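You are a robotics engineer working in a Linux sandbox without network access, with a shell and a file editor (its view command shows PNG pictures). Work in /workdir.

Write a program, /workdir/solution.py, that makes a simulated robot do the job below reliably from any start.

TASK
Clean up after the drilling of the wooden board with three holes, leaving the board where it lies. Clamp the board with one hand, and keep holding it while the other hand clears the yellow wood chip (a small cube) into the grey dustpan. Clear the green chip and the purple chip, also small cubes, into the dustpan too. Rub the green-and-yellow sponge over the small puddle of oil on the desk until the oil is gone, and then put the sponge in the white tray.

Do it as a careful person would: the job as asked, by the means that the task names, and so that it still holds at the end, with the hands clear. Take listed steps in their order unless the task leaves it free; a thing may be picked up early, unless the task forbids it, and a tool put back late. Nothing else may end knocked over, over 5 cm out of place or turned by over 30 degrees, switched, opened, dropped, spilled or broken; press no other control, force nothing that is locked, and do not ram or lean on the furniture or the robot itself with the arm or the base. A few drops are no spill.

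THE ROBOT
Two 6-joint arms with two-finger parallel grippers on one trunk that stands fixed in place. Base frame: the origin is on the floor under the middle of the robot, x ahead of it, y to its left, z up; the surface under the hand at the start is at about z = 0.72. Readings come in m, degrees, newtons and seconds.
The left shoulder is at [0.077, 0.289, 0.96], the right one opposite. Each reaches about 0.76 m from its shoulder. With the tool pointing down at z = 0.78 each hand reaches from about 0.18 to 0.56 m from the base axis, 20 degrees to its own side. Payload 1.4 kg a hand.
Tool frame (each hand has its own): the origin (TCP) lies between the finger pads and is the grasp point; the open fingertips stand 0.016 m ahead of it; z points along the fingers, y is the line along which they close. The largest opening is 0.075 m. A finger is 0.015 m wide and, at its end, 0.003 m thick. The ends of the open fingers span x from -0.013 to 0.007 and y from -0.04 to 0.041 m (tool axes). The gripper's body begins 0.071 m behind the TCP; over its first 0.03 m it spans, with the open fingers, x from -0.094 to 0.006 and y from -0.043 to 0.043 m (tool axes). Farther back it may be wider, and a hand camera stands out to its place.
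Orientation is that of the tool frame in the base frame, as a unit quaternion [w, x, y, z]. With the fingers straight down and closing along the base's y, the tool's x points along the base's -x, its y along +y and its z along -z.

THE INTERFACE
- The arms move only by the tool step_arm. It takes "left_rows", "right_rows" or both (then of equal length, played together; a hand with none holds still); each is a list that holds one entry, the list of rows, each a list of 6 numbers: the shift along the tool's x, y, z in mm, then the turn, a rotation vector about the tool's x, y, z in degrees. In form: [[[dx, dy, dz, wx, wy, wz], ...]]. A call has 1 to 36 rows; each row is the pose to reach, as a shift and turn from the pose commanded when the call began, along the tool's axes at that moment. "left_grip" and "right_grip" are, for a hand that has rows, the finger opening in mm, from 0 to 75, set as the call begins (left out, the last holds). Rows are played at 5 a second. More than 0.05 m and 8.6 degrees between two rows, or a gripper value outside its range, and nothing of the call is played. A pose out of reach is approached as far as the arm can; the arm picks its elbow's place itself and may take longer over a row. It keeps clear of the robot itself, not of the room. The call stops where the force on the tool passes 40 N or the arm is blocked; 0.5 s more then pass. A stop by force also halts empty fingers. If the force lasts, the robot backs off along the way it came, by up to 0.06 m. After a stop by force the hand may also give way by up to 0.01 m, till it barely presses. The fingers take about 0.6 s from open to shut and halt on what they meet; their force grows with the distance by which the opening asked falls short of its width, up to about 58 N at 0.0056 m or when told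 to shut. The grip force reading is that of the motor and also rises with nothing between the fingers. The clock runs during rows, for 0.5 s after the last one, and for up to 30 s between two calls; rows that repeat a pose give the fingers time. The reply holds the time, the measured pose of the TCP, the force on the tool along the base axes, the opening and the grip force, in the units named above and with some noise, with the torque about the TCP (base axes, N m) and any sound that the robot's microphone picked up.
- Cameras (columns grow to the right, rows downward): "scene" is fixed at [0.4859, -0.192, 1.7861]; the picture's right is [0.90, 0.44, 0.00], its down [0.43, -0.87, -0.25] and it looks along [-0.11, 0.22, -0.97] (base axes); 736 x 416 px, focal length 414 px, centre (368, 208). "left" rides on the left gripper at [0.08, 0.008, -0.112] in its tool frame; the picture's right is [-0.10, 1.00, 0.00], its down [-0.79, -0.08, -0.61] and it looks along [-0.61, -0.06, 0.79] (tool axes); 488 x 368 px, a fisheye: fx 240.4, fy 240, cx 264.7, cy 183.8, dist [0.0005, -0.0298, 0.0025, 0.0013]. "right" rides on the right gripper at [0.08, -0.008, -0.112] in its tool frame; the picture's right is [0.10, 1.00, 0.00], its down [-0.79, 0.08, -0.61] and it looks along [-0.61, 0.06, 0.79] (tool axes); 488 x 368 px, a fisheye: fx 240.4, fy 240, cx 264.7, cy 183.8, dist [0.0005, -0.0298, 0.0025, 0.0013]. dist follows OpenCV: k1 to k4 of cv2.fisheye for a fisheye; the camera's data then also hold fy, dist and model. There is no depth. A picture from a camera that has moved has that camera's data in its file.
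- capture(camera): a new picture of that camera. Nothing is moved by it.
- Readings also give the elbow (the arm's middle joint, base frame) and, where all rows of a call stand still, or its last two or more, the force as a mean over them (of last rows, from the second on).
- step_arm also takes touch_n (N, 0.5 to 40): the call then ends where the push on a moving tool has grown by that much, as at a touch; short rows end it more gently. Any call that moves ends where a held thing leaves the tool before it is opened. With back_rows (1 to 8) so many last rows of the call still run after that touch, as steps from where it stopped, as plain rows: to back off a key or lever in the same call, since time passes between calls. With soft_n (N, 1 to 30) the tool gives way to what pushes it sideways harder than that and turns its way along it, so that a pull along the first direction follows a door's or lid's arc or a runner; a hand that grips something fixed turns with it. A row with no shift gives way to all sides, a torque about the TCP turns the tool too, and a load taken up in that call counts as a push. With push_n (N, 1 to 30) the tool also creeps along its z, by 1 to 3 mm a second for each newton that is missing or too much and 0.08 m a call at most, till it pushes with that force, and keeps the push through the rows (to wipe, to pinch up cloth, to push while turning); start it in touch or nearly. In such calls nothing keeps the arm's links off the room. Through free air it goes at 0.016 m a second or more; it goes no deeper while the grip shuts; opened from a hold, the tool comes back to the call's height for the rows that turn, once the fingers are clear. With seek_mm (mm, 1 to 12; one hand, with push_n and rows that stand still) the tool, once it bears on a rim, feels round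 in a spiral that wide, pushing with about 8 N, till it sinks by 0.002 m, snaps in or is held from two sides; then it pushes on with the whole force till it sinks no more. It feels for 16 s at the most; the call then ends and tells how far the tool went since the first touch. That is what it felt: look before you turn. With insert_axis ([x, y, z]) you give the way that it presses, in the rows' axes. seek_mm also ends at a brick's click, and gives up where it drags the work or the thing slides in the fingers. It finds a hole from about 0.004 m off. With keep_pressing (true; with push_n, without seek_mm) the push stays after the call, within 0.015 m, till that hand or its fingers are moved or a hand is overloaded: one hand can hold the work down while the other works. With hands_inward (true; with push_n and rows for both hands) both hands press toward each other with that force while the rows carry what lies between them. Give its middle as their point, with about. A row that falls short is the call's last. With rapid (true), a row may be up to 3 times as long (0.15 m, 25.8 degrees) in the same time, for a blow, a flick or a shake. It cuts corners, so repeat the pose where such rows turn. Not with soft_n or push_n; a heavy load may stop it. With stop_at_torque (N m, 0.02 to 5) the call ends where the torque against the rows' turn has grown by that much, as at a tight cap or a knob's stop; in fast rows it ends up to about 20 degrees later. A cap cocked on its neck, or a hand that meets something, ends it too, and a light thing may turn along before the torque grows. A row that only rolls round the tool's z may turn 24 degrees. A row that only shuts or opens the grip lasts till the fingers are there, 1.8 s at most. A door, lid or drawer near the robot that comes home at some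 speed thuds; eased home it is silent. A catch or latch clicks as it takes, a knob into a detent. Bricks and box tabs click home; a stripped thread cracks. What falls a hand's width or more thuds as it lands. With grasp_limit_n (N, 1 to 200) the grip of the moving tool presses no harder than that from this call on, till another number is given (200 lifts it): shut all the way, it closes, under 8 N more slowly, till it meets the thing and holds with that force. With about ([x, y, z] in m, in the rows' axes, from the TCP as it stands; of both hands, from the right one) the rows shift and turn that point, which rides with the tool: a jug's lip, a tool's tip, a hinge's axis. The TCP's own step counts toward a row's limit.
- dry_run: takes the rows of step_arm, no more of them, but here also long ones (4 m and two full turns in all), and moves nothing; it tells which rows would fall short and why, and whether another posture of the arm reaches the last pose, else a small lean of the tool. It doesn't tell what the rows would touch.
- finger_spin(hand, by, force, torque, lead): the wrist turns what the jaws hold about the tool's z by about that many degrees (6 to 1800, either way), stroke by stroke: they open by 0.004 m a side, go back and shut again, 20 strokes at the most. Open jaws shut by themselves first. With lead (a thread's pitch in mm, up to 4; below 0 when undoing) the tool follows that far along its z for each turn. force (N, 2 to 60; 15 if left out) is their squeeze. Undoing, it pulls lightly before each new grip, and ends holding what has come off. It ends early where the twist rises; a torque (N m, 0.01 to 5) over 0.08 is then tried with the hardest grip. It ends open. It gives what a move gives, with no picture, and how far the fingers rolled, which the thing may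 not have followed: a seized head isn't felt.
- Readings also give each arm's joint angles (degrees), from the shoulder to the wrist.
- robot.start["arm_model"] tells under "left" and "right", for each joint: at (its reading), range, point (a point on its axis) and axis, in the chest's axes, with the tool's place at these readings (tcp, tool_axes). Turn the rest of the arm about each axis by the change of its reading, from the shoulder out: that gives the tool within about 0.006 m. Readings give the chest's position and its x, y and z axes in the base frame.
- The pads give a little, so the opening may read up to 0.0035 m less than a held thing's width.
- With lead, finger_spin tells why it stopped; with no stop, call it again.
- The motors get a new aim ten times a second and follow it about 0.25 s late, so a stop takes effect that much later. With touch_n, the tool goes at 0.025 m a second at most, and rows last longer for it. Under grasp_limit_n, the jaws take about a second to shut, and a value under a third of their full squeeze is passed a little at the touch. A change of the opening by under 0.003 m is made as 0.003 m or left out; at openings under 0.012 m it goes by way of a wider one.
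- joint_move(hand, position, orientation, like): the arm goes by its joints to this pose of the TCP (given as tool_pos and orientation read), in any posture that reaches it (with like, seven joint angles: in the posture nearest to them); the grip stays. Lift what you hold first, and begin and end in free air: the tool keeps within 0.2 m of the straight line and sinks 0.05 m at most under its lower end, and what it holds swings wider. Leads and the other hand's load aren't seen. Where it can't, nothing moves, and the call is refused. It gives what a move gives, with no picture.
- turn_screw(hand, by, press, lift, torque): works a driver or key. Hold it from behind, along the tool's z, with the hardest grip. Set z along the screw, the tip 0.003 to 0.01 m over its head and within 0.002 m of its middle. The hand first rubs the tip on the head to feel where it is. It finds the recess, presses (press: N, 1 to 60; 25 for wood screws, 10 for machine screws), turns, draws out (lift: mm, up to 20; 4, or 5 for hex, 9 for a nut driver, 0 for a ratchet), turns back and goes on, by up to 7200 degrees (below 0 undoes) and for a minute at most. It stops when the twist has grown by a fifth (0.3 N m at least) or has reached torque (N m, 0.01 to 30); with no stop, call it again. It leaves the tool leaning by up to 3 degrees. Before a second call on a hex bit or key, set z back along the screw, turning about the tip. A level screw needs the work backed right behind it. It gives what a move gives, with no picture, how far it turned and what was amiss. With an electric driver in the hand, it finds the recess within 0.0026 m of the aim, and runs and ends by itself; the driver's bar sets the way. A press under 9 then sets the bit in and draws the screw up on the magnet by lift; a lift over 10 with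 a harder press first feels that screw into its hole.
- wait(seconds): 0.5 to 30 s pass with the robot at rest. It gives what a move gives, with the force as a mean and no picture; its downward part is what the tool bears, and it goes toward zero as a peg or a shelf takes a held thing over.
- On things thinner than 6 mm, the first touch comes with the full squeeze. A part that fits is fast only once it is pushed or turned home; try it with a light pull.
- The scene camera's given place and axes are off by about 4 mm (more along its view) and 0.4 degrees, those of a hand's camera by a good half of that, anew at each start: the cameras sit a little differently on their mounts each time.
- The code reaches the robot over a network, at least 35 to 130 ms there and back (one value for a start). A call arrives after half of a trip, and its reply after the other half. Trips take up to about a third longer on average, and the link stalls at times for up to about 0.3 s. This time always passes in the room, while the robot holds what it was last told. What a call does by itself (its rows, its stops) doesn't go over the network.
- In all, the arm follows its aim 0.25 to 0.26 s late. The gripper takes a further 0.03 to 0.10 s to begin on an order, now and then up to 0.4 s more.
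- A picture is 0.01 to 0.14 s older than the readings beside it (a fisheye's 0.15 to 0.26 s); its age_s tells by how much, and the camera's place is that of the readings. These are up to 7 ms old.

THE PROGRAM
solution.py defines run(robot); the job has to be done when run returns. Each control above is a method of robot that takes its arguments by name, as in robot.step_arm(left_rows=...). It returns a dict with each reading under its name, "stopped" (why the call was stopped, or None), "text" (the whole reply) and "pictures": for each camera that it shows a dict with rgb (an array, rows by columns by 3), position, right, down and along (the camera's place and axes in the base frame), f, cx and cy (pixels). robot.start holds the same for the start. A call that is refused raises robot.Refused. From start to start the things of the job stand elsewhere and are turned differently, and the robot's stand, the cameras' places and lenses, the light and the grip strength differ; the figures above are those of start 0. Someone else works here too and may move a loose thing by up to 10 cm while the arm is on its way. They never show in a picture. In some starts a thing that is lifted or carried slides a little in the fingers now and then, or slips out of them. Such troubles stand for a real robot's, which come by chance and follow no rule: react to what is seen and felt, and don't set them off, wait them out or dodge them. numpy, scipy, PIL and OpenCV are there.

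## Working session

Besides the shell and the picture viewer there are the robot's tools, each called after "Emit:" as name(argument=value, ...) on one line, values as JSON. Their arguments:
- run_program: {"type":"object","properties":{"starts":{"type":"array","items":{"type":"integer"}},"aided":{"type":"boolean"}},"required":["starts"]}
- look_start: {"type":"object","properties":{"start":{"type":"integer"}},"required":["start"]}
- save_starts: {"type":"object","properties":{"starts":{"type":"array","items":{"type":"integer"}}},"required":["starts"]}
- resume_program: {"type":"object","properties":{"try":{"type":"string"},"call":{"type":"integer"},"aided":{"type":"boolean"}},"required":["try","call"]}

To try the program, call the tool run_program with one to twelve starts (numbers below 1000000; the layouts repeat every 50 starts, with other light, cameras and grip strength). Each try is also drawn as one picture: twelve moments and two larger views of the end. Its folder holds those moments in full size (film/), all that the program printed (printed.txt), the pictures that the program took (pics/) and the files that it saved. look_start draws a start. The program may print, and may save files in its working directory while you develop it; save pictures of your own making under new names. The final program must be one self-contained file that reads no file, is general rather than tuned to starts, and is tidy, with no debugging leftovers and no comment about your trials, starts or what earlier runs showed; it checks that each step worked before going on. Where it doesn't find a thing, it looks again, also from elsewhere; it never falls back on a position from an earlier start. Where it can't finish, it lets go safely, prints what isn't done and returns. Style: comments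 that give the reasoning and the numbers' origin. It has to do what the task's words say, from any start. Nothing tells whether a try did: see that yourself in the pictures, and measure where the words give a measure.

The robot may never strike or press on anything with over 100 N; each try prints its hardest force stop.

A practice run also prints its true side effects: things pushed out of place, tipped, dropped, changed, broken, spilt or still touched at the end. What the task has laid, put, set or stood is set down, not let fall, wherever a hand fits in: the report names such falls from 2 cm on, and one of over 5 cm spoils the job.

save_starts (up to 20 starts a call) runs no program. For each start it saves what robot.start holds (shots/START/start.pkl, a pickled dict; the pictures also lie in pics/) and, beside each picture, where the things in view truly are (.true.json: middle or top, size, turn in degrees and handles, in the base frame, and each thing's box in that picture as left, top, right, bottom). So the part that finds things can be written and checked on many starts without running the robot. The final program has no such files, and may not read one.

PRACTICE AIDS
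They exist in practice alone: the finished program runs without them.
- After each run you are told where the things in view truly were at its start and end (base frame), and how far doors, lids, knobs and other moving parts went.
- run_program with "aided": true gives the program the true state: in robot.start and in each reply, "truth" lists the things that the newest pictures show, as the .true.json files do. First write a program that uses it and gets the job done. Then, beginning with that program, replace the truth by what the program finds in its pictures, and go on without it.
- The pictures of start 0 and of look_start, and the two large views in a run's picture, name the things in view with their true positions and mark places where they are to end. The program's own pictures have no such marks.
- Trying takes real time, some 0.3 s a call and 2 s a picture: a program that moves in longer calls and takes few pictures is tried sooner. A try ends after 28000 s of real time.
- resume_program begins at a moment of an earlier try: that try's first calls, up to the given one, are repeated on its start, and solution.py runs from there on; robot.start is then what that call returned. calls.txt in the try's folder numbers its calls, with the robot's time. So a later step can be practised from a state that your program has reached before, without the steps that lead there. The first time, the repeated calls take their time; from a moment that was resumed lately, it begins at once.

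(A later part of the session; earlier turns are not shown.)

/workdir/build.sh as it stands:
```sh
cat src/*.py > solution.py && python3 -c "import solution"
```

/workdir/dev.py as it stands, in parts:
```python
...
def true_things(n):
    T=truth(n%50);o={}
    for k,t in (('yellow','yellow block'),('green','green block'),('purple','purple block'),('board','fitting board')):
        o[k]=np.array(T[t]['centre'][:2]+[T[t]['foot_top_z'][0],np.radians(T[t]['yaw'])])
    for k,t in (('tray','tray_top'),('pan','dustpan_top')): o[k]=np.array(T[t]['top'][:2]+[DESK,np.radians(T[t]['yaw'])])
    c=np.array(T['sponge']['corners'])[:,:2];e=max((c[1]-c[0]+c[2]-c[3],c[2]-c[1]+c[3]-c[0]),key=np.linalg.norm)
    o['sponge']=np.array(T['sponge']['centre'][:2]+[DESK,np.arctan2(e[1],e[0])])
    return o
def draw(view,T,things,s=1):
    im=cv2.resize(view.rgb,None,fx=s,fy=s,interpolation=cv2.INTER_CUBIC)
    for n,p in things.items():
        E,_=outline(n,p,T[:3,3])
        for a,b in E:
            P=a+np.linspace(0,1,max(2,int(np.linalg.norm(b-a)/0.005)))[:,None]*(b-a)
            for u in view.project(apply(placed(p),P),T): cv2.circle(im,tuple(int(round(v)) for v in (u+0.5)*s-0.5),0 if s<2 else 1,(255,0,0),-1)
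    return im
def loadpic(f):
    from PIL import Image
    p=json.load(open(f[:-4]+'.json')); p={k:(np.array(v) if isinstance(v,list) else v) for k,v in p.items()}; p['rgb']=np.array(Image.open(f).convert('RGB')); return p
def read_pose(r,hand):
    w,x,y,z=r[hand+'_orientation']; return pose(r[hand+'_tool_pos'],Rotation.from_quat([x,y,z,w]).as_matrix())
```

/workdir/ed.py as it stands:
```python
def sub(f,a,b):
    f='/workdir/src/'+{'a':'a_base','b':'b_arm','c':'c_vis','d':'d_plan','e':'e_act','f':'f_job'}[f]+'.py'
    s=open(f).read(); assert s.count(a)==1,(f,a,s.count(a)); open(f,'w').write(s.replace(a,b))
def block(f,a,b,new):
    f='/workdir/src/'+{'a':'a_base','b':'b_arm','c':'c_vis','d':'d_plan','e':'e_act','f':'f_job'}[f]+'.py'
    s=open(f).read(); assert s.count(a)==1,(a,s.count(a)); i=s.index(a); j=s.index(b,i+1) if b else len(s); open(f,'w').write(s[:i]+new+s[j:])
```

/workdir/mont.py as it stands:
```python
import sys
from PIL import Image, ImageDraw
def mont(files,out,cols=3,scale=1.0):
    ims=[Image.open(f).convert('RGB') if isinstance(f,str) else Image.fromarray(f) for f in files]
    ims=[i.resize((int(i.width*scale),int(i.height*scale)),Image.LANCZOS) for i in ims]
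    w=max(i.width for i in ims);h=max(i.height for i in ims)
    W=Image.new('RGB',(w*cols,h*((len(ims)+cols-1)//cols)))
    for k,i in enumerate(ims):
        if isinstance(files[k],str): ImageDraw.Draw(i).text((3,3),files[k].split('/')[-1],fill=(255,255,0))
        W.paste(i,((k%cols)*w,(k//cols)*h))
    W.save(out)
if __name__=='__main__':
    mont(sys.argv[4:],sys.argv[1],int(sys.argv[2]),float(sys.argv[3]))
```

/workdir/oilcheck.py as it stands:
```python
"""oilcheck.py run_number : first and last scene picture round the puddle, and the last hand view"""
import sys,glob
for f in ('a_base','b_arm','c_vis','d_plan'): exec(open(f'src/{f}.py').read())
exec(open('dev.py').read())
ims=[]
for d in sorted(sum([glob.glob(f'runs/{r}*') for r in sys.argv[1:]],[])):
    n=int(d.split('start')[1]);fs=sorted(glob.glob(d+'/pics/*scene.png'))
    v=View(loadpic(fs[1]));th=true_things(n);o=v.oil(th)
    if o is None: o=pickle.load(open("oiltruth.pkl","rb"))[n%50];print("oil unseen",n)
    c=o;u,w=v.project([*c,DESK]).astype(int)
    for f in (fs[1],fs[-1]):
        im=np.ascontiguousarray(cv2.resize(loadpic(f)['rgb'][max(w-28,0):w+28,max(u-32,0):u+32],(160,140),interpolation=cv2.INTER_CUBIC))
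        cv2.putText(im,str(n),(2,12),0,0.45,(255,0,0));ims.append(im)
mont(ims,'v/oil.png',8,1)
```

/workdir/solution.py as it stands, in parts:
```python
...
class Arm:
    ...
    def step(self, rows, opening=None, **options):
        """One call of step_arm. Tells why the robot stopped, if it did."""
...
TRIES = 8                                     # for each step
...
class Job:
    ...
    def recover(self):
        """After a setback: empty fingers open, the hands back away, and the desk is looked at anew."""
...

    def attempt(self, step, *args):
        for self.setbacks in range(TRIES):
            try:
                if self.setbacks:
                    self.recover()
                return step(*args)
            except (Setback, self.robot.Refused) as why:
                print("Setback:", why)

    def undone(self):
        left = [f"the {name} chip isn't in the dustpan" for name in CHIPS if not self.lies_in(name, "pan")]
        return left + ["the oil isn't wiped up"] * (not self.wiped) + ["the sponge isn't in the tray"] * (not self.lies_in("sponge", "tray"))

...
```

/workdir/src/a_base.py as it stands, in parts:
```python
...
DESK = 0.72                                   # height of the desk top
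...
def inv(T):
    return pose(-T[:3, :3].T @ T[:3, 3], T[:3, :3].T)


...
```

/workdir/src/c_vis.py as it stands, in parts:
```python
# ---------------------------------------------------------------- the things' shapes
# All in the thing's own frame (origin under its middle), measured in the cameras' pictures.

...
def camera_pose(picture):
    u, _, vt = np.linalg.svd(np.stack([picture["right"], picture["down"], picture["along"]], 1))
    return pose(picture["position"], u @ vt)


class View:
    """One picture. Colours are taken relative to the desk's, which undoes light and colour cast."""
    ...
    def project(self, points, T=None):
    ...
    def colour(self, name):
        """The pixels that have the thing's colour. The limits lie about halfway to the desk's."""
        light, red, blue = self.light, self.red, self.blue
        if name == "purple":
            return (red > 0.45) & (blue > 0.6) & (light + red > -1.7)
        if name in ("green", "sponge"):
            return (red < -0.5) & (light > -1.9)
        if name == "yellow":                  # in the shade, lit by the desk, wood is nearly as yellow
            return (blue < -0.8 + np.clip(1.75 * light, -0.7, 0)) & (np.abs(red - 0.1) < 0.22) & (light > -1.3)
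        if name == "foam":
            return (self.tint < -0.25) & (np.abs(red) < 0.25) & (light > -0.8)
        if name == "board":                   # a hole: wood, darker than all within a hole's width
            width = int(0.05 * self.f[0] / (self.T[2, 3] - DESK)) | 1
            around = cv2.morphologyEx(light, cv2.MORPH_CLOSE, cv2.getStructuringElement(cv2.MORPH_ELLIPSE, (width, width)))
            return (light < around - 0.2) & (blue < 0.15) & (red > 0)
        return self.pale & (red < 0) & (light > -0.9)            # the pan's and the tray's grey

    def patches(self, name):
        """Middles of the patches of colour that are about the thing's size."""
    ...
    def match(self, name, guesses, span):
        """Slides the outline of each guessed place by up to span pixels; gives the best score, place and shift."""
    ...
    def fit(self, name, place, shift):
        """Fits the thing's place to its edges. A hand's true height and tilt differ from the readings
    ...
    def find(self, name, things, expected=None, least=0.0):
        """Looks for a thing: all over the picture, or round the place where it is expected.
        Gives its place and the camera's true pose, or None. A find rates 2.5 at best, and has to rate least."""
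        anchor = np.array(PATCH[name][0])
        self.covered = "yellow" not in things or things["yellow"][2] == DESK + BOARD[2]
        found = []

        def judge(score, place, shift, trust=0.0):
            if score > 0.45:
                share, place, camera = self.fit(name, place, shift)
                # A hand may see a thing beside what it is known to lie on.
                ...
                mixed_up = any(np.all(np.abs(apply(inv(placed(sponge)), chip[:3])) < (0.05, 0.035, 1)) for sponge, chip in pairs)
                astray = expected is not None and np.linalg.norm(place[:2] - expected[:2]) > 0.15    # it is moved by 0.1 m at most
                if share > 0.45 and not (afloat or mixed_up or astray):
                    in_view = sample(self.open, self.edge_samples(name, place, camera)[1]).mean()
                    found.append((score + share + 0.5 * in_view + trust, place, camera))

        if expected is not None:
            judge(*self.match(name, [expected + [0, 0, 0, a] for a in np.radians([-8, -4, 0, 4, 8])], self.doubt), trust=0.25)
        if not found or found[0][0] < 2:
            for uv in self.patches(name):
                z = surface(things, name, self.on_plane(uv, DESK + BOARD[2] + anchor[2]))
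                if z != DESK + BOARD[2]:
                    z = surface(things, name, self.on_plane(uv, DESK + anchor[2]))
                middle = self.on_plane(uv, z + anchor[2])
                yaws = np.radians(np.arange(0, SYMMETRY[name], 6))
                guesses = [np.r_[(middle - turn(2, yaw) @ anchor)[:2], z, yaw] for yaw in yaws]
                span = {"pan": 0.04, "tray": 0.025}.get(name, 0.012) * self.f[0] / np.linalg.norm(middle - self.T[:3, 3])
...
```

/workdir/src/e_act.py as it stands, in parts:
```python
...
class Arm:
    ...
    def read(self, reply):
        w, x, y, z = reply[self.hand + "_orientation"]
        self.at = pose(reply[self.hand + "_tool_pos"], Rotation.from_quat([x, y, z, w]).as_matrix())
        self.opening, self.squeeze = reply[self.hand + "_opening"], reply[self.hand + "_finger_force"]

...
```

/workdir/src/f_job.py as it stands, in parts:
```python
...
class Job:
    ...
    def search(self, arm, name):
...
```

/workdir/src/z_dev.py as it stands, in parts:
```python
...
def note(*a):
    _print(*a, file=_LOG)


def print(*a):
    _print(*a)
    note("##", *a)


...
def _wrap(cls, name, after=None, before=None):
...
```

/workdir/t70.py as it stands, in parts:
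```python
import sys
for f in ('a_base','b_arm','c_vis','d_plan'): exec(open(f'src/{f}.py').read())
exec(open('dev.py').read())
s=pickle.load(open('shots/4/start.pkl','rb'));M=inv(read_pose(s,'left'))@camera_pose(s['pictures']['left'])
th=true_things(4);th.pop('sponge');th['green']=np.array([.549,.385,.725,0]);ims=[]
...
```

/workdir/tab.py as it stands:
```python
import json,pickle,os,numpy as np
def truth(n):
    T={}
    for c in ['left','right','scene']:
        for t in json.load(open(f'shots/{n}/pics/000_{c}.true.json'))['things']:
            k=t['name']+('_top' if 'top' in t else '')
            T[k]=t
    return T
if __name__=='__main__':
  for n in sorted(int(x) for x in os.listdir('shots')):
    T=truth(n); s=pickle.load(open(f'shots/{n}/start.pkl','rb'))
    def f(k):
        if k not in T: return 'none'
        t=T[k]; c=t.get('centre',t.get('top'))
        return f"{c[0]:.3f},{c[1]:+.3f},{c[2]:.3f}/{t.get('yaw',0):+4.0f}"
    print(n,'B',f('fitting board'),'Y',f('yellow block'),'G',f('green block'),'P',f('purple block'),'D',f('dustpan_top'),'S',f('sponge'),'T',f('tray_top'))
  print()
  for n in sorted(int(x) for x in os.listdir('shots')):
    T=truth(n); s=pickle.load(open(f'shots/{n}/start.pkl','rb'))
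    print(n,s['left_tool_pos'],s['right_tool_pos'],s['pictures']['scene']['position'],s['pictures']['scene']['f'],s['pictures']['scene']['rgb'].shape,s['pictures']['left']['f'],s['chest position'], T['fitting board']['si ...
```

View /workdir/v/m.png

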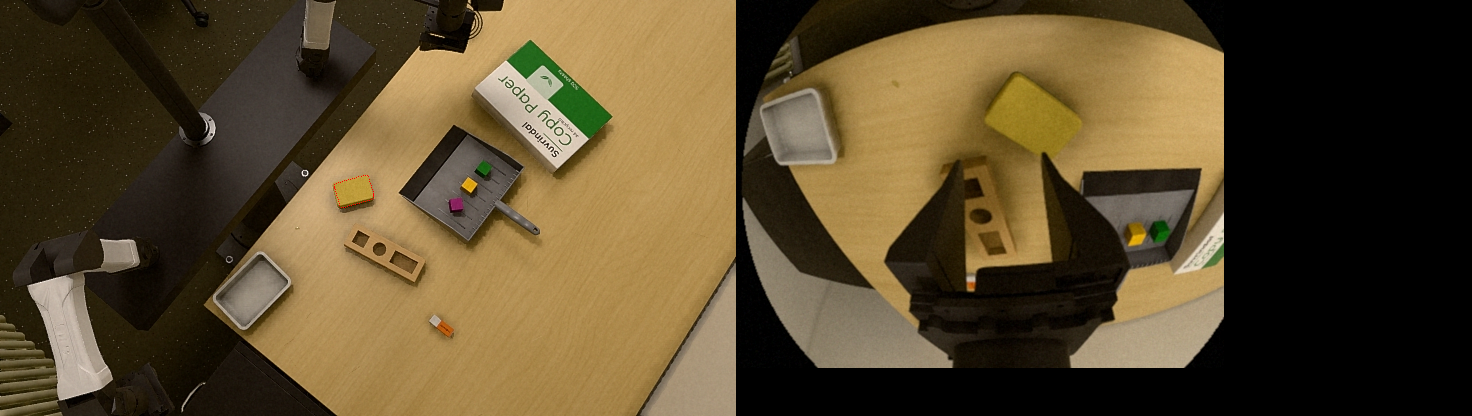

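```bash
cd /workdir && export OMP_NUM_THREADS=1 OPENBLAS_NUM_THREADS=1 && cat > t71.py <<'E'
import sys
for f in ('a_base','b_arm','c_vis','d_plan'): exec(open(f'src/{f}.py').read())
exec(open('dev.py').read())
s=pickle.load(open('shots/4/start.pkl','rb'));M=inv(read_pose(s,'left'))@camera_pose(s['pictures']['left'])
v=View(loadpic(f'runs/033_start454/pics/166_left.png'),mount=M,opening=.05)
for nm,(u,w) in (('foam',(297,113)),('shadow',(262,160)),('board',(245,195))): print(nm,[round(float(np.median(a[w-4:w+5,u-4:u+5])),2) for a in (v.light,v.red,v.blue,v.tint)])
print(v.patches('foam'))
o=v.match('foam',[np.array([.316,.129,DESK,a]) for a in np.arange(.7,1.2,.05)],54);print(o)
f=v.fit('foam',*o[1:]);print(f[:2])
mont([np.dstack([v.colour('foam').astype(np.uint8)*255]*3),draw(v,f[2],{'foam':f[1]})],'v/m.png',2,1)
E
python t71.py
```

```text
foam [-0.08, -0.01, -0.71, -0.73]
shadow [-0.5, 0.06, -0.45, -0.38]
board [-0.81, 0.12, -0.55, -0.41]
[array([277.9  , 142.981])]
(np.float32(0.54309547), array([0.316, 0.129, 0.72 , 0.9  ]), array([8., 0.]))
(np.float64(0.9749047079643646), array([0.32 , 0.13 , 0.72 , 0.898]))
```

View /workdir/v/m.png

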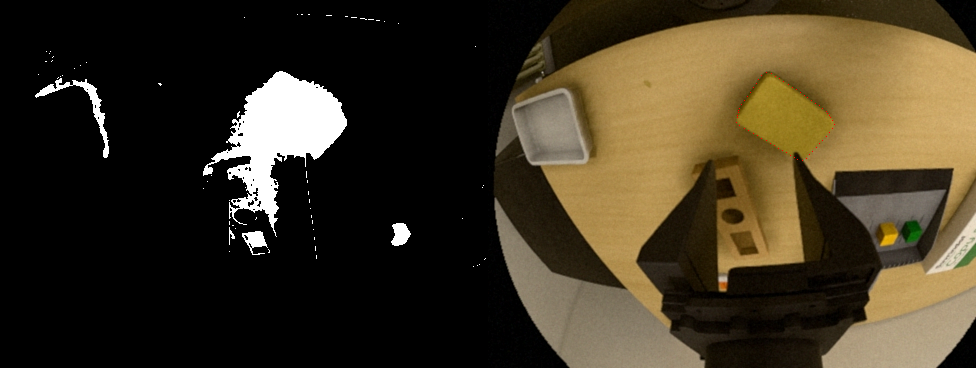

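```bash
cd /workdir && export OMP_NUM_THREADS=1 OPENBLAS_NUM_THREADS=1 && python - <<'E'
from ed import *
sub('c','return (self.tint < -0.25) & (np.abs(red) < 0.25) & (light > -0.8)','return (self.tint < -0.3 + 0.6 * np.minimum(light, 0)) & (np.abs(red) < 0.25) & (light > -1.3)')
sub('f','''    def attempt(self, step, *args):
        for self.setbacks in range(TRIES):
            try:
                if self.setbacks:
                    self.recover()
                return step(*args)
            except (Setback, self.robot.Refused) as why:
                print("Setback:", why)
''','''    def attempt(self, step, *args):
        told = set()
        for self.setbacks in range(TRIES):
            try:
                if self.setbacks:
                    self.recover()
                return step(*args)
            except (Setback, self.robot.Refused) as why:
                if str(why) not in told:
                    print("Setback:", why)
                told.add(str(why))
''')
E
python t70.py && cat >> src/z_dev.py <<'E'


_wrap(Job, "recover", None, lambda j: note("RECOVER", j.setbacks))
E
cat src/*.py devsrc/trouble.py > solution.py; python mock.py 0 3 25 30 | cut -c1-250
```

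```text
[0.317 0.128 0.72  0.932] [True, True, True, False, False]
[0.32 0.13 0.72 0.9 ] [True, True, True, False, False]
0 l:yel 2.8 gap48 [h+24 l40] | l:gre 0.6 | l:pur 1.1 | r:spo 1.2 | look[0.39 0.05 0.82] | ok  3s
3 l:yel inf | l:yel 3.8 h-29 l50 s80 gap36 [h-10 l0 c50] | PRESS | l:gre 0.6 | l:pur 4.8 h-42 l50 s29 | r:pur 2.5 | @[0.39 0.12] | l:pur 0.6 | r:spo 1.2 | look[0.38 0.05 0.82] | ok ['purple'] 11s
25 l:yel inf | l:yel 5.6 h-39 l55 s21 gap49 [h+37 l63 c40] | PRESS | l:gre 0.6 | l:pur 4.8 h-10 l50 c-10 s15 | r:pur 3.0 | @[ 0.51 -0.03] | l:pur 0.6 | r:spo 6.0 h+33 l35 s45 | l:spo inf | DRAW 60 -35 | r:spo 1.2 | look[0.44 0.05 0.82] | ok ['purple'
30 l:yel inf | l:yel 3.4 h-43 l45 s42 gap37 [h-10 l0 c50] | PRESS | l:gre 0.8 | l:pur 23.0 h-54 l63 c30 s11 | r:pur 3.3 h+43 l50 s29 | @[0.42 0.09] | l:pur 0.8 | r:spo 6.0 h-40 l35 s54 | l:spo inf | DRAW 40 35 | r:spo 1.3 | look[ 0.33 -0.17  0.82] | 
```

Emit:
run_program(starts=[445,450,454,1007,1066,1089,501,502])

```text
start 445: the program ran to its end; ended at 321 s after 168 calls; force stops 0; side effects: none; picture: runs/039_start445/film.png
truly, at the start (base frame, m): fitting board middle [0.549, -0.146, 0.733], turned 144.0 degrees; yellow block middle [0.59, -0.089, 0.761], turned -171.0 degrees; dustpan top [0.48, 0.2, 0.725], turned 0.0 degrees; green block middle [0.306, 0.02, 0.735], turned -93.0 degrees; purple block middle [0.626, 0.027, 0.735], turned -166.0 degrees; sponge middle [0.465, -0.33, 0.736]; tray top [0.314, -0.277, 0.724], turned -109.0 degrees; sorting tray middle [0.314, -0.277, 0.736], turned -109.0 degrees; dustpan middle [0.442, 0.2, 0.752], turned 0.0 degrees
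truly, at the end (base frame, m): fitting board middle [0.549, -0.146, 0.733], turned 145.0 degrees; yellow block middle [0.477, 0.201, 0.739], turned 0.0 degrees; dustpan top [0.48, 0.2, 0.725], turned 0.0 degrees; green block middle [0.477, 0.133, 0.739], turned -14.0 degrees; purple block middle [0.483, 0.271, 0.739], turned 180.0 degrees; sponge middle [0.306, -0.283, 0.74]; tray top [0.314, -0.277, 0.724], turned -109.0 degrees; sorting tray middle [0.314, -0.277, 0.736], turned -109.0 degrees; USB cable middle [0.311, 0.66, 0.722]; dustpan middle [0.442, 0.2, 0.752], turned 0.0 degrees; ream of paper middle [0.62, 0.57, 0.746], turned 170.0 degrees
truly, parts that move: top black filing cabinet drawer slides from 0 (shut) to 415 (open) mm: 0 at the start, 0 to 0 on the way, 0 at the end; pedestal top drawer slides from 0 (shut) to 400 (open) mm: 0 at the start, 0 to 0 on the way, 0 at the end
TROUBLE plan [np.str_('tray'), np.str_('purple')] [np.str_('sponge'), np.str_('yellow')]
TROUBLE slip yellow [0.58  0.003 0.835]
Setback: the left hand has lost the yellow
TROUBLE moved purple [-0.012 -0.037  0.    -0.132]
TROUBLE slip sponge [ 0.408 -0.101  0.816]
Setback: the right hand has lost the sponge
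TROUBLE moved tray [ 0.011  0.061  0.    -0.223]
Setback: the tray has been moved
The job is done.

start 450: the program ran to its end; ended at 306 s after 163 calls; force stops 0; side effects: none; picture: runs/039_start450/film.png
truly, at the start (base frame, m): fitting board middle [0.551, -0.111, 0.733], turned 114.0 degrees; yellow block middle [0.615, -0.082, 0.761], turned 159.0 degrees; dustpan top [0.487, 0.274, 0.725], turned -8.0 degrees; green block middle [0.287, 0.014, 0.735], turned 118.0 degrees; purple block middle [0.643, 0.032, 0.735], turned 80.0 degrees; sponge middle [0.528, -0.28, 0.736]; tray top [0.348, -0.279, 0.724], turned 75.0 degrees; sorting tray middle [0.348, -0.279, 0.736], turned 75.0 degrees; dustpan middle [0.45, 0.279, 0.752], turned -8.0 degrees
truly, at the end (base frame, m): fitting board middle [0.553, -0.112, 0.733], turned 115.0 degrees; yellow block middle [0.482, 0.278, 0.739], turned 136.0 degrees; dustpan top [0.487, 0.274, 0.725], turned -8.0 degrees; green block middle [0.478, 0.215, 0.739], turned -136.0 degrees; purple block middle [0.506, 0.334, 0.739], turned 179.0 degrees; sponge middle [0.352, -0.279, 0.74]; tray top [0.348, -0.279, 0.724], turned 75.0 degrees; USB cable middle [0.311, 0.66, 0.722]; sorting tray middle [0.348, -0.279, 0.736], turned 75.0 degrees; USB cable connector middle [0.316, 0.67, 0.723], turned 0.0 degrees; dustpan middle [0.45, 0.279, 0.752], turned -8.0 degrees; ream of paper middle [0.62, 0.57, 0.746], turned 170.0 degrees
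truly, parts that move: top black filing cabinet drawer slides from 0 (shut) to 415 (open) mm: 0 at the start, 0 to 0 on the way, 0 at the end; pedestal top drawer slides from 0 (shut) to 400 (open) mm: 0 at the start, 0 to 0 on the way, 0 at the end
TROUBLE plan [np.str_('tray'), np.str_('sponge')] [np.str_('yellow'), np.str_('sponge')]
TROUBLE slip yellow [0.564 0.195 0.83 ]
Setback: the left hand has lost the yellow
TROUBLE moved sponge [ 0.068 -0.029  0.    -0.081]
Setback: the sponge has been moved
TROUBLE slip sponge [ 0.38  -0.021  0.819]
Setback: the right hand has lost the sponge
TROUBLE moved tray [0.011 0.09  0.    0.309]
Setback: the tray has been moved
The job is done.

start 454: the program ran to its end; ended at 327 s after 169 calls; force stops 0; side effects: green block was dropped, not set down; picture: runs/039_start454/film.png
truly, at the start (base frame, m): fitting board middle [0.481, 0.057, 0.733], turned -81.0 degrees; yellow block middle [0.412, 0.046, 0.761], turned -36.0 degrees; dustpan top [0.548, 0.325, 0.725], turned 179.0 degrees; green block middle [0.269, 0.084, 0.735], turned -35.0 degrees; purple block middle [0.647, 0.106, 0.735], turned -110.0 degrees; sponge middle [0.542, -0.134, 0.736]; tray top [0.283, -0.216, 0.724], turned 84.0 degrees; sorting tray middle [0.283, -0.216, 0.736], turned 84.0 degrees; dustpan middle [0.586, 0.324, 0.752], turned 179.0 degrees
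truly, at the end (base frame, m): fitting board middle [0.481, 0.057, 0.733], turned -81.0 degrees; yellow block middle [0.549, 0.324, 0.739], turned 46.0 degrees; dustpan top [0.548, 0.325, 0.725], turned 179.0 degrees; green block middle [0.531, 0.245, 0.739], turned 26.0 degrees; purple block middle [0.548, 0.393, 0.739], turned -91.0 degrees; sponge middle [0.285, -0.212, 0.74]; tray top [0.283, -0.216, 0.724], turned 84.0 degrees; USB cable middle [0.261, 0.71, 0.722]; sorting tray middle [0.283, -0.216, 0.736], turned 84.0 degrees; dustpan middle [0.586, 0.324, 0.752], turned 179.0 degrees; ream of paper middle [0.57, 0.62, 0.746], turned 170.0 degrees
truly, parts that move: top black filing cabinet drawer slides from 0 (shut) to 415 (open) mm: 0 at the start, 0 to 0 on the way, 0 at the end
TROUBLE plan [np.str_('board'), np.str_('sponge')] [np.str_('green'), np.str_('sponge')]
TROUBLE moved board [-0.046  0.006  0.     0.061]
Setback: the board has been moved
Setback: the right hand has missed the board
TROUBLE slip green [0.532 0.245 0.857]
Setback: the left hand has lost the green
TROUBLE moved sponge [-0.051 -0.083  0.    -0.032]
Setback: the right hand doesn't see the sponge
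TROUBLE slip sponge [ 0.313 -0.032  0.815]
Setback: the right hand has lost the sponge
The job is done.

start 1007: the program ran to its end; ended at 347 s after 185 calls; force stops 0; side effects: none; picture: runs/039_start1007/film.png
truly, at the start (base frame, m): fitting board middle [0.539, -0.066, 0.733], turned -83.0 degrees; yellow block middle [0.47, -0.075, 0.761], turned -38.0 degrees; dustpan top [0.584, 0.24, 0.725], turned 6.0 degrees; green block middle [0.328, 0.049, 0.735], turned 131.0 degrees; purple block middle [0.58, 0.057, 0.735], turned 134.0 degrees; sponge middle [0.576, -0.23, 0.736]; tray top [0.342, -0.24, 0.724], turned -25.0 degrees; sorting tray middle [0.342, -0.24, 0.736], turned -25.0 degrees; dustpan middle [0.547, 0.236, 0.752], turned 6.0 degrees
truly, at the end (base frame, m): fitting board middle [0.539, -0.068, 0.733], turned -81.0 degrees; yellow block middle [0.582, 0.243, 0.739], turned -17.0 degrees; dustpan top [0.584, 0.24, 0.725], turned 6.0 degrees; green block middle [0.578, 0.178, 0.739], turned -91.0 degrees; purple block middle [0.586, 0.302, 0.739], turned -32.0 degrees; sponge middle [0.353, -0.245, 0.74]; tray top [0.342, -0.24, 0.724], turned -25.0 degrees; sorting tray middle [0.342, -0.24, 0.736], turned -25.0 degrees; ream of paper middle [0.62, 0.57, 0.746], turned 170.0 degrees
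truly, parts that move: top black filing cabinet drawer slides from 0 (shut) to 415 (open) mm: 0 at the start, 0 to 0 on the way, 0 at the end
TROUBLE plan [np.str_('green'), np.str_('tray')] [np.str_('purple'), np.str_('green')]
TROUBLE moved green [ 0.028 -0.022  0.    -0.102]
TROUBLE slip green [0.48  0.157 0.882]
Setback: the left hand has lost the green
TROUBLE slip purple [0.593 0.064 0.799]
Setback: the left hand has lost the purple
TROUBLE moved tray [0.07  0.028 0.    0.113]
Setback: the tray has been moved
The job is done.

start 1066: the program ran to its end; ended at 379 s after 205 calls; force stops 0; side effects: none; picture: runs/039_start1066/film.png
truly, at the start (base frame, m): fitting board middle [0.48, 0.01, 0.733], turned 180.0 degrees; yellow block middle [0.48, 0.08, 0.761], turned -135.0 degrees; dustpan top [0.48, 0.25, 0.725], turned 0.0 degrees; green block middle [0.396, 0.049, 0.735], turned -146.0 degrees; purple block middle [0.639, -0.033, 0.735], turned 95.0 degrees; sponge middle [0.487, -0.18, 0.736]; tray top [0.333, -0.181, 0.724], turned -23.0 degrees; sorting tray middle [0.333, -0.181, 0.736], turned -23.0 degrees; dustpan middle [0.442, 0.25, 0.752], turned 0.0 degrees
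truly, at the end (base frame, m): fitting board middle [0.48, 0.009, 0.733], turned 180.0 degrees; yellow block middle [0.48, 0.249, 0.739], turned -103.0 degrees; dustpan top [0.48, 0.25, 0.725], turned 0.0 degrees; green block middle [0.485, 0.189, 0.739], turned 76.0 degrees; purple block middle [0.481, 0.325, 0.739], turned 14.0 degrees; sponge middle [0.329, -0.176, 0.74]; tray top [0.333, -0.181, 0.724], turned -23.0 degrees; USB cable middle [0.311, 0.71, 0.722]; sorting tray middle [0.333, -0.181, 0.736], turned -23.0 degrees; dustpan middle [0.442, 0.25, 0.752], turned 0.0 degrees; ream of paper middle [0.62, 0.62, 0.746], turned 170.0 degrees
TROUBLE plan [np.str_('tray'), np.str_('board')] [np.str_('sponge'), np.str_('green')]
TROUBLE moved board [ 0.045 -0.013  0.    -0.082]
Setback: the board has been moved
TROUBLE slip green [0.396 0.043 0.866]
Setback: the left hand has lost the green
TROUBLE slip sponge [0.381 0.017 0.823]
Setback: the right hand has lost the sponge
TROUBLE moved tray [-0.034 -0.072  0.     0.26 ]
Setback: the right hand doesn't see the tray
The job is done.

start 1089: the program ran to its end; ended at 307 s after 164 calls; force stops 0; side effects: none; picture: runs/039_start1089/film.png
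truly, at the start (base frame, m): fitting board middle [0.488, -0.038, 0.733], turned 3.0 degrees; yellow block middle [0.492, -0.108, 0.761], turned 48.0 degrees; dustpan top [0.491, 0.238, 0.725], turned -13.0 degrees; green block middle [0.387, 0.002, 0.735], turned -85.0 degrees; purple block middle [0.687, -0.008, 0.735], turned 176.0 degrees; sponge middle [0.525, -0.271, 0.736]; tray top [0.342, -0.312, 0.724], turned -167.0 degrees; dustpan middle [0.454, 0.247, 0.752], turned -13.0 degrees; sorting tray middle [0.342, -0.312, 0.736], turned -167.0 degrees
truly, at the end (base frame, m): fitting board middle [0.488, -0.037, 0.733], turned 3.0 degrees; yellow block middle [0.495, 0.236, 0.739], turned 90.0 degrees; dustpan top [0.492, 0.239, 0.725], turned -13.0 degrees; green block middle [0.514, 0.307, 0.739], turned -150.0 degrees; purple block middle [0.48, 0.183, 0.739], turned 75.0 degrees; sponge middle [0.347, -0.309, 0.74]; tray top [0.342, -0.312, 0.724], turned -167.0 degrees; sorting tray middle [0.342, -0.312, 0.736], turned -167.0 degrees; dustpan middle [0.455, 0.247, 0.752], turned -13.0 degrees; ream of paper middle [0.62, 0.57, 0.746], turned 170.0 degrees
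truly, parts that move: top black filing cabinet drawer slides from 0 (shut) to 415 (open) mm: 0 at the start, 0 to 0 on the way, 0 at the end
TROUBLE plan [np.str_('green'), np.str_('board')] [np.str_('yellow'), np.str_('sponge')]
TROUBLE moved board [ 0.033 -0.013  0.    -0.171]
TROUBLE slip yellow [ 0.514 -0.03   0.834]
Setback: the left hand has lost the yellow
TROUBLE moved green [0.069 0.036 0.    0.018]
Setback: the green has been moved
TROUBLE slip sponge [ 0.502 -0.226  0.822]
Setback: the right hand has lost the sponge
The job is done.

start 501: the program ran to its end; ended at 269 s after 150 calls; force stops 0; side effects: yellow block was dropped, not set down; picture: runs/039_start501/film.png
truly, at the start (base frame, m): fitting board middle [0.48, 0.01, 0.733], turned 180.0 degrees; yellow block middle [0.48, 0.08, 0.761], turned -135.0 degrees; dustpan top [0.525, 0.286, 0.725], turned -164.0 degrees; green block middle [0.387, 0.086, 0.735], turned 26.0 degrees; purple block middle [0.548, 0.071, 0.735], turned -125.0 degrees; sponge middle [0.593, -0.066, 0.736]; tray top [0.309, -0.205, 0.724], turned -94.0 degrees; sorting tray middle [0.309, -0.205, 0.736], turned -94.0 degrees; dustpan middle [0.562, 0.297, 0.752], turned -164.0 degrees
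truly, at the end (base frame, m): fitting board middle [0.482, 0.01, 0.733], turned -180.0 degrees; yellow block middle [0.528, 0.248, 0.739], turned -96.0 degrees; dustpan top [0.526, 0.283, 0.725], turned -163.0 degrees; green block middle [0.524, 0.313, 0.739], turned 15.0 degrees; purple block middle [0.47, 0.334, 0.739], turned -106.0 degrees; sponge middle [0.31, -0.204, 0.74]; tray top [0.309, -0.205, 0.724], turned -94.0 degrees; USB cable middle [0.311, 0.71, 0.722]; sorting tray middle [0.309, -0.205, 0.736], turned -94.0 degrees; USB cable connector middle [0.316, 0.72, 0.723], turned 0.0 degrees; USB cable connector middle [0.257, 0.768, 0.723], turned 180.0 degrees; dustpan middle [0.563, 0.293, 0.752], turned -163.0 degrees; ream of paper middle [0.62, 0.62, 0.746], turned 170.0 degrees
TROUBLE plan [np.str_('sponge'), np.str_('board')] [np.str_('sponge'), np.str_('yellow')]
TROUBLE moved board [-0.058 -0.077  0.     0.174]
Setback: the board has been moved
TROUBLE slip yellow [0.524 0.247 0.842]
Setback: the left hand has lost the yellow
TROUBLE moved sponge [ 0.01   0.085  0.    -0.275]
Setback: the sponge has been moved
TROUBLE slip sponge [ 0.587 -0.071  0.818]
Setback: the right hand has lost the sponge
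The job is done.

start 502: the program ran to its end; ended at 442 s after 214 calls; force stops 0; side effects: none; picture: runs/039_start502/film.png
truly, at the start (base frame, m): fitting board middle [0.499, -0.118, 0.733], turned -28.0 degrees; yellow block middle [0.466, -0.18, 0.761], turned 17.0 degrees; dustpan top [0.611, 0.159, 0.725], turned 0.0 degrees; green block middle [0.303, -0.041, 0.735], turned -114.0 degrees; purple block middle [0.606, -0.088, 0.735], turned 68.0 degrees; sponge middle [0.57, -0.378, 0.736]; tray top [0.334, -0.315, 0.724], turned 91.0 degrees; sorting tray middle [0.334, -0.315, 0.736], turned 91.0 degrees; dustpan middle [0.573, 0.158, 0.752], turned 0.0 degrees
truly, at the end (base frame, m): fitting board middle [0.497, -0.118, 0.733], turned -27.0 degrees; yellow block middle [0.611, 0.158, 0.739], turned 74.0 degrees; dustpan top [0.611, 0.159, 0.725], turned 0.0 degrees; green block middle [0.593, 0.225, 0.739], turned -1.0 degrees; purple block middle [0.593, 0.092, 0.739], turned 1.0 degrees; sponge middle [0.338, -0.312, 0.74]; tray top [0.334, -0.315, 0.724], turned 91.0 degrees; sorting tray middle [0.334, -0.315, 0.736], turned 91.0 degrees; USB cable middle [0.311, 0.61, 0.722]; USB cable connector middle [0.316, 0.62, 0.723], turned 0.0 degrees; ream of paper middle [0.62, 0.52, 0.746], turned 170.0 degrees
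truly, parts that move: top black filing cabinet drawer slides from 0 (shut) to 415 (open) mm: 0 at the start, 0 to 0 on the way, 0 at the end
TROUBLE plan [np.str_('sponge'), np.str_('purple')] [np.str_('sponge'), np.str_('yellow')]
Setback: the hand on the board is in the way
TROUBLE slip yellow [ 0.519 -0.09   0.854]
Setback: the left hand has lost the yellow
TROUBLE moved purple [0.01  0.072 0.    0.216]
Setback: the purple has been moved
TROUBLE moved sponge [-0.035  0.079  0.    -0.027]
Setback: the sponge has been moved
TROUBLE slip sponge [ 0.398 -0.062  0.821]
Setback: the right hand has lost the sponge
The job is done.
```

```bash
cd /workdir && mkdir -p old/src_039 && cp src/*.py old/src_039/ && sed -n 12,34p runs/039_start454/log.txt | cut -c1-190; echo; sed -n 5,30p runs/039_start502/log.txt | cut -c1-190; python oilcheck.py 039
```

```text
RECOVER 1
  [9] 27.1 r n33 at [ 0.268 -0.472  0.978] e [-1.9 -2.4 -2.5] 0.5 F [ 4. -2.  2.] o 35.0 g 0.0  
  [10] capture scene
survey boa(0.506 0.056 0.720 460) pan(0.549 0.317 0.720 179) tra(0.287 -0.221 0.720 84) spo(0.545 -0.138 0.720 14) yel(0.414 0.041 0.746 54) gre(0.272 0.079 0.720 55) pur(0.650 0.101 0.720 7
plan left yellow 9.6 0.6s pick 0.9 [0.405 0.047 0.765] h-36 l55 c0 partner 4.0 [0.498 0.044 0.751] h+100 l45 c0 gap 21
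plan left yellow 1.5 1.8s pick 0.4 [0.407 0.046 0.77 ] h-36 l30 c0 partner 1.0 [0.598 0.04  0.766] h+27 l45 c33 gap 60
  [12] 37.5 r n32 at [0.599 0.041 0.815] e [ 0.7  1.6 -0.9] 0.3 F [-4. -2.  2.] o 0.0 g 40.2  
  [13] capture right
sight board [26. 12.  0.] -3.3 dz -5.7 tilt [-1.  -0.4] share 0.27
  [14] 39.5 r n3 at [0.624 0.045 0.822] e [ 0.7 -1.1 -0.2] 0.4 F [-8. -2.  2.] o 0.0 g 41.3  
  [15] 40.8 r n3 at [0.624 0.047 0.798] e [0.5 0.9 0.7] 0.4 F [ 8.  3. -0.] o 0.0 g 40.8  
  [16] capture right
sight board [-0.6  2.   0. ] -8.0 dz 1.6 tilt [ 0.3 -0.1] share 0.40
  [17] 43.1 r n3 at [0.62  0.035 0.798] e [ 1.2 -0.5  2.5] 0.3 F [ 7.  3. -2.] o 0.0 g 41.2  
  [18] 44.4 r n3 at [0.616 0.035 0.764] e [-2.9 -0.8 -5.8] 0.8 F [-9. -4.  2.] o 0.0 g 41.0  
  [19] 45.4 r n1 at [0.62  0.037 0.771] e [1.4 0.9 1.1] 0.4 F [12.  4. -4.] o 0.0 g 40.5  
arrived board
  [20] 47.8 r n0 at [0.598 0.022 0.737] BEAR lead [ 0.1  2.   0.7  2.2 -0.9 -0.5] F [-0. -0.  4.] o 0.0 g 40.3  
## Setback: the right hand has missed the board
RECOVER 2
  [22] 49.7 r n1 at [0.598 0.022 0.737]  F [-0. -1.  4.] o 0.0 g 41.1 ['grasp_limit_n'] 
  [23] 52.3 r n8 at [0.619 0.034 0.819] e [-0.  -1.4 -1.4] 0.3 F [ 6.  3. -1.] o 0.0 g 41.0  
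  [25] 60.1 r n32 at [ 0.272 -0.472  0.979] e [ 2.  -2.1 -1.2] 0.6 F [ 5. -3.  2.] o 0.0 g 41.2  

survey boa(0.488 -0.110 0.720 332) pan(0.597 0.164 0.720 1) tra(0.326 -0.304 0.720 91) spo(0.559 -0.366 0.720 132) yel(0.456 -0.170 0.746 16) gre(0.293 -0.033 0.720 67) pur(0.595 -0.079 0.72
plan left yellow 8.6 3.2s pick 3.0 [ 0.444 -0.17   0.764] h+1 l60 c0 partner 0.0 [ 0.527 -0.087  0.752] h+62 l15 c0 gap 18
  [5] 18.2 r n26 at [ 0.528 -0.086  0.804] e [0.9 0.9 1.7] 0.3 F [-6. -4.  0.] o 36.0 g 0.1  
  [6] capture right
sight board [ 6.1 -0.2  0. ] -2.3 dz 3.0 tilt [-1.6  1.8] share 0.94
  [7] 19.6 r n2 at [ 0.533 -0.089  0.795] e [-1.4 -0.5 -3.7] 0.9 F [ 0.  1. -1.] o 36.0 g 0.1  
  [8] 20.9 r n2 at [ 0.537 -0.088  0.778] e [2.6 1.3 4.1] 1.0 F [-6. -2.  2.] o 36.0 g 0.1  
  [9] 21.9 r n1 at [ 0.535 -0.089  0.776] e [0.4 0.2 1.6] 0.3 F [-2. -0.  1.] o 36.0 g 0.0  
  [10] capture right
sight board [ 0.7 -1.5  0. ] -0.2 dz -0.6 tilt [-0.2  0.1] share 0.90
  [11] 23.5 r n3 at [ 0.534 -0.091  0.75 ] e [-1.  -0.5 -0.1] 0.2 F [3. 2. 2.] o 36.0 g 0.1  
arrived board
  [12] 26.8 r n1 at [ 0.535 -0.092  0.748]  F [9. 4. 2.] o 15.0 g 15.5 ['grasp_limit_n'] 
plan left yellow inf 0.1s None None
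## Setback: the hand on the board is in the way
RECOVER 1
  [14] capture scene
survey boa(0.493 -0.111 0.720 332) pan(0.603 0.163 0.720 1) tra(0.331 -0.305 0.720 91) spo(0.565 -0.367 0.720 132) yel(0.461 -0.171 0.746 16) gre(0.299 -0.035 0.720 67) pur(0.600 -0.081 0.72
plan left yellow 14.6 1.5s pick 3.0 [ 0.449 -0.172  0.764] h+1 l60 c0 partner 6.0 [ 0.54  -0.074  0.752] h+62 l25 c0 gap 17
plan left yellow 9.2 3.4s pick 0.6 [ 0.458 -0.162  0.768] h-74 l40 c0 partner 6.9 [ 0.471 -0.215  0.764] h-30 l0 c50 gap 37
  [15] 34.3 r n1 at [ 0.534 -0.092  0.748]  F [-6. -1.  2.] o 35.9 g 0.1 ['grasp_limit_n'] 
  [16] 36.1 r n5 at [ 0.533 -0.09   0.797] e [-1.9  1.  -2.3] 0.6 F [ 1. -0. -2.] o 35.9 g 0.0  
  [18] 42.6 r n25 at [ 0.272 -0.47   0.981] e [1.6 0.  1.2] 0.6 F [ 4. -3.  2.] o 35.9 g 0.0  
  [19] 47.2 r n19 at [ 0.468 -0.214  0.813] e [-3.   0.5 -0.3] 0.7 F [-2. -0.  3.] o 0.0 g 40.9  
  [20] capture right
sight board [ 7.8 -4.   0. ] -0.5 dz -1.4 tilt [-0.9  0.6] share 0.88
```

View /workdir/v/oil.png

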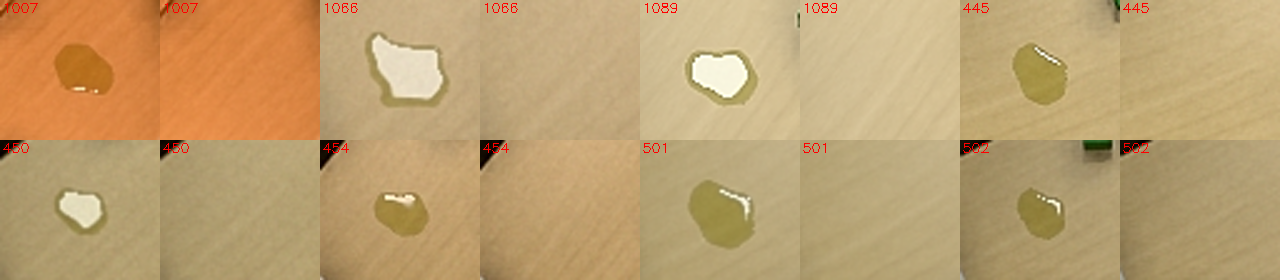

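```bash
cd /workdir && export OMP_NUM_THREADS=1 OPENBLAS_NUM_THREADS=1 && sed -n 5,11p runs/039_start454/log.txt | cut -c1-170; ls runs/039_start454/pics/*png | head -9 | tail -5; cat > t72.py <<'E'
import sys
for f in ('a_base','b_arm','c_vis','d_plan'): exec(open(f'src/{f}.py').read())
exec(open('dev.py').read())
_fit=View.fit;_m=View.match
def match(s,*a): o=_m(s,*a);s._sc=o[0];return o
def fit(s,*a): o=_fit(s,*a);print('  score %.2f share %.2f'%(s._sc,o[0]),o[1]*[1,1,1,57.3]);return o
View.fit=fit;View.match=match
fs=sorted(glob.glob('runs/039_start454/pics/*png'))
s=pickle.load(open('shots/4/start.pkl','rb'));M=inv(read_pose(s,'right'))@camera_pose(s['pictures']['right'])
th=true_things(4);ims=[]
bad=th['board']+[-.046,.006,0,.061];th['yellow'][0]-=.046
v=View(loadpic(fs[4]),mount=M,opening=.035);o=v.find('board',th,bad);print(fs[4],o[0]);ims.append(draw(v,o[1],{'board':o[0]}))
v=View(loadpic(fs[5]));o=v.find('board',th,np.array([.506,.056,DESK,1.745]));print(fs[5],o[0]);u,w=v.project(o[0][:3]).astype(int);ims.append(draw(v,o[1],{'board':o[0]},3)[3*w-180:3*w+180,3*u-240:3*u+240])
mont(ims,'v/m.png',2,1)
E
python t72.py
```

```text
survey boa(0.473 0.052 0.720 279) pan(0.539 0.317 0.720 180) tra(0.277 -0.221 0.720 84) spo(0.535 -0.139 0.720 14) yel(0.404 0.041 0.746 54) gre(0.262 0.079 0.720 55) pur
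## TROUBLE moved board [-0.046  0.006  0.     0.061]
plan left yellow 6.2 0.6s pick 0.5 [0.351 0.048 0.769] h-33 l35 c0 partner 5.6 [0.519 0.069 0.749] h+103 l55 c0 gap 59
  [5] 17.4 r n33 at [0.518 0.073 0.8  ] e [-1.9  4.8  1.2] 0.3 F [-4. -2.  1.] o 35.0 g 0.1  
  [6] capture right
sight board [76.5 -0.8  0. ] 169.0 dz -5.4 tilt [0.7 1.3] share 0.55
## Setback: the board has been moved
runs/039_start454/pics/008_right.png
runs/039_start454/pics/013_scene.png
runs/039_start454/pics/017_right.png
runs/039_start454/pics/021_right.png
runs/039_start454/pics/033_scene.png
  score 0.88 share 1.00 [  0.478   0.06    0.72  -81.339]
runs/039_start454/pics/008_right.png [ 0.478  0.06   0.72  -1.42 ]
  score 0.82 share 0.56 [ 0.496  0.056  0.72  99.844]
runs/039_start454/pics/013_scene.png [0.496 0.056 0.72  1.742]
```

View /workdir/v/m.png

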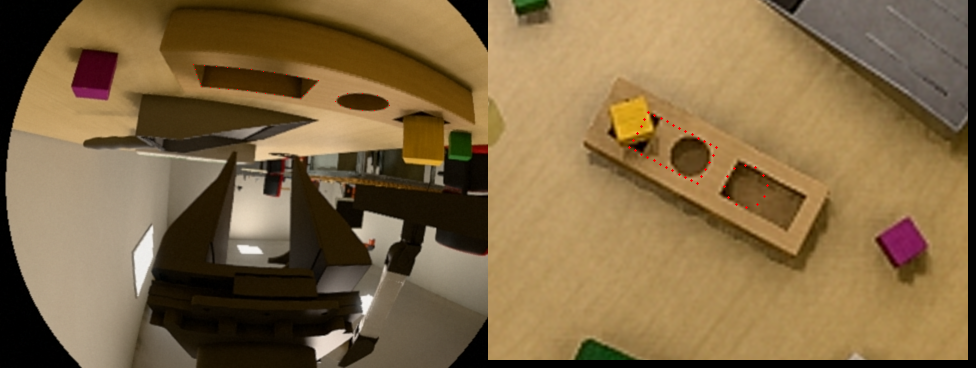

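```bash
cd /workdir && export OMP_NUM_THREADS=1 OPENBLAS_NUM_THREADS=1 && python - <<'E'
from ed import *
sub('c','if not found or found[0][0] < 2:','if not found or found[0][0] < 2.35:')
sub('c','A find rates 2.5 at best, and has to rate least.','A find rates up to 2.5, a little more where expected,\n        and has to rate least.')
E
python t72.py | tail -5; sh build.sh; cat > chk.py <<'E'
"""chk.py RUN: setbacks, presses and slow spots from the logs"""
import sys,glob,re
for d in sorted(sum([glob.glob(f'runs/{r}*') for r in sys.argv[1:]],[])):
    L=open(d+'/log.txt').read().split('\n')
    F=[max(map(abs,map(float,m.group(1).split()))) for l in L for m in [re.search(r'F \[(.*?)\]',l)] if m]
    print(d[5:],'rubs',[l.split()[1] for l in L if l.startswith('oil')],'Fmax',max(F),'rec',sum(l.startswith('RECOVER') for l in L),*[k for k in ('BEAR','DRAWN','SOUND','TEXT','NONE') if any(k in l for l in L)],'puts',sum(l.startswith('put') for l in L))
E
```

```text
  score 0.49 share 0.38 [  0.236  -0.168   0.72  143.269]
  score 0.59 share 0.42 [  0.531   0.054   0.72  133.389]
  score 0.89 share 0.67 [ 0.639  0.315  0.72  -1.72 ]
  score 0.65 share 0.38 [0.438 0.347 0.72  0.076]
runs/039_start454/pics/013_scene.png [0.473 0.052 0.72  4.879]
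```

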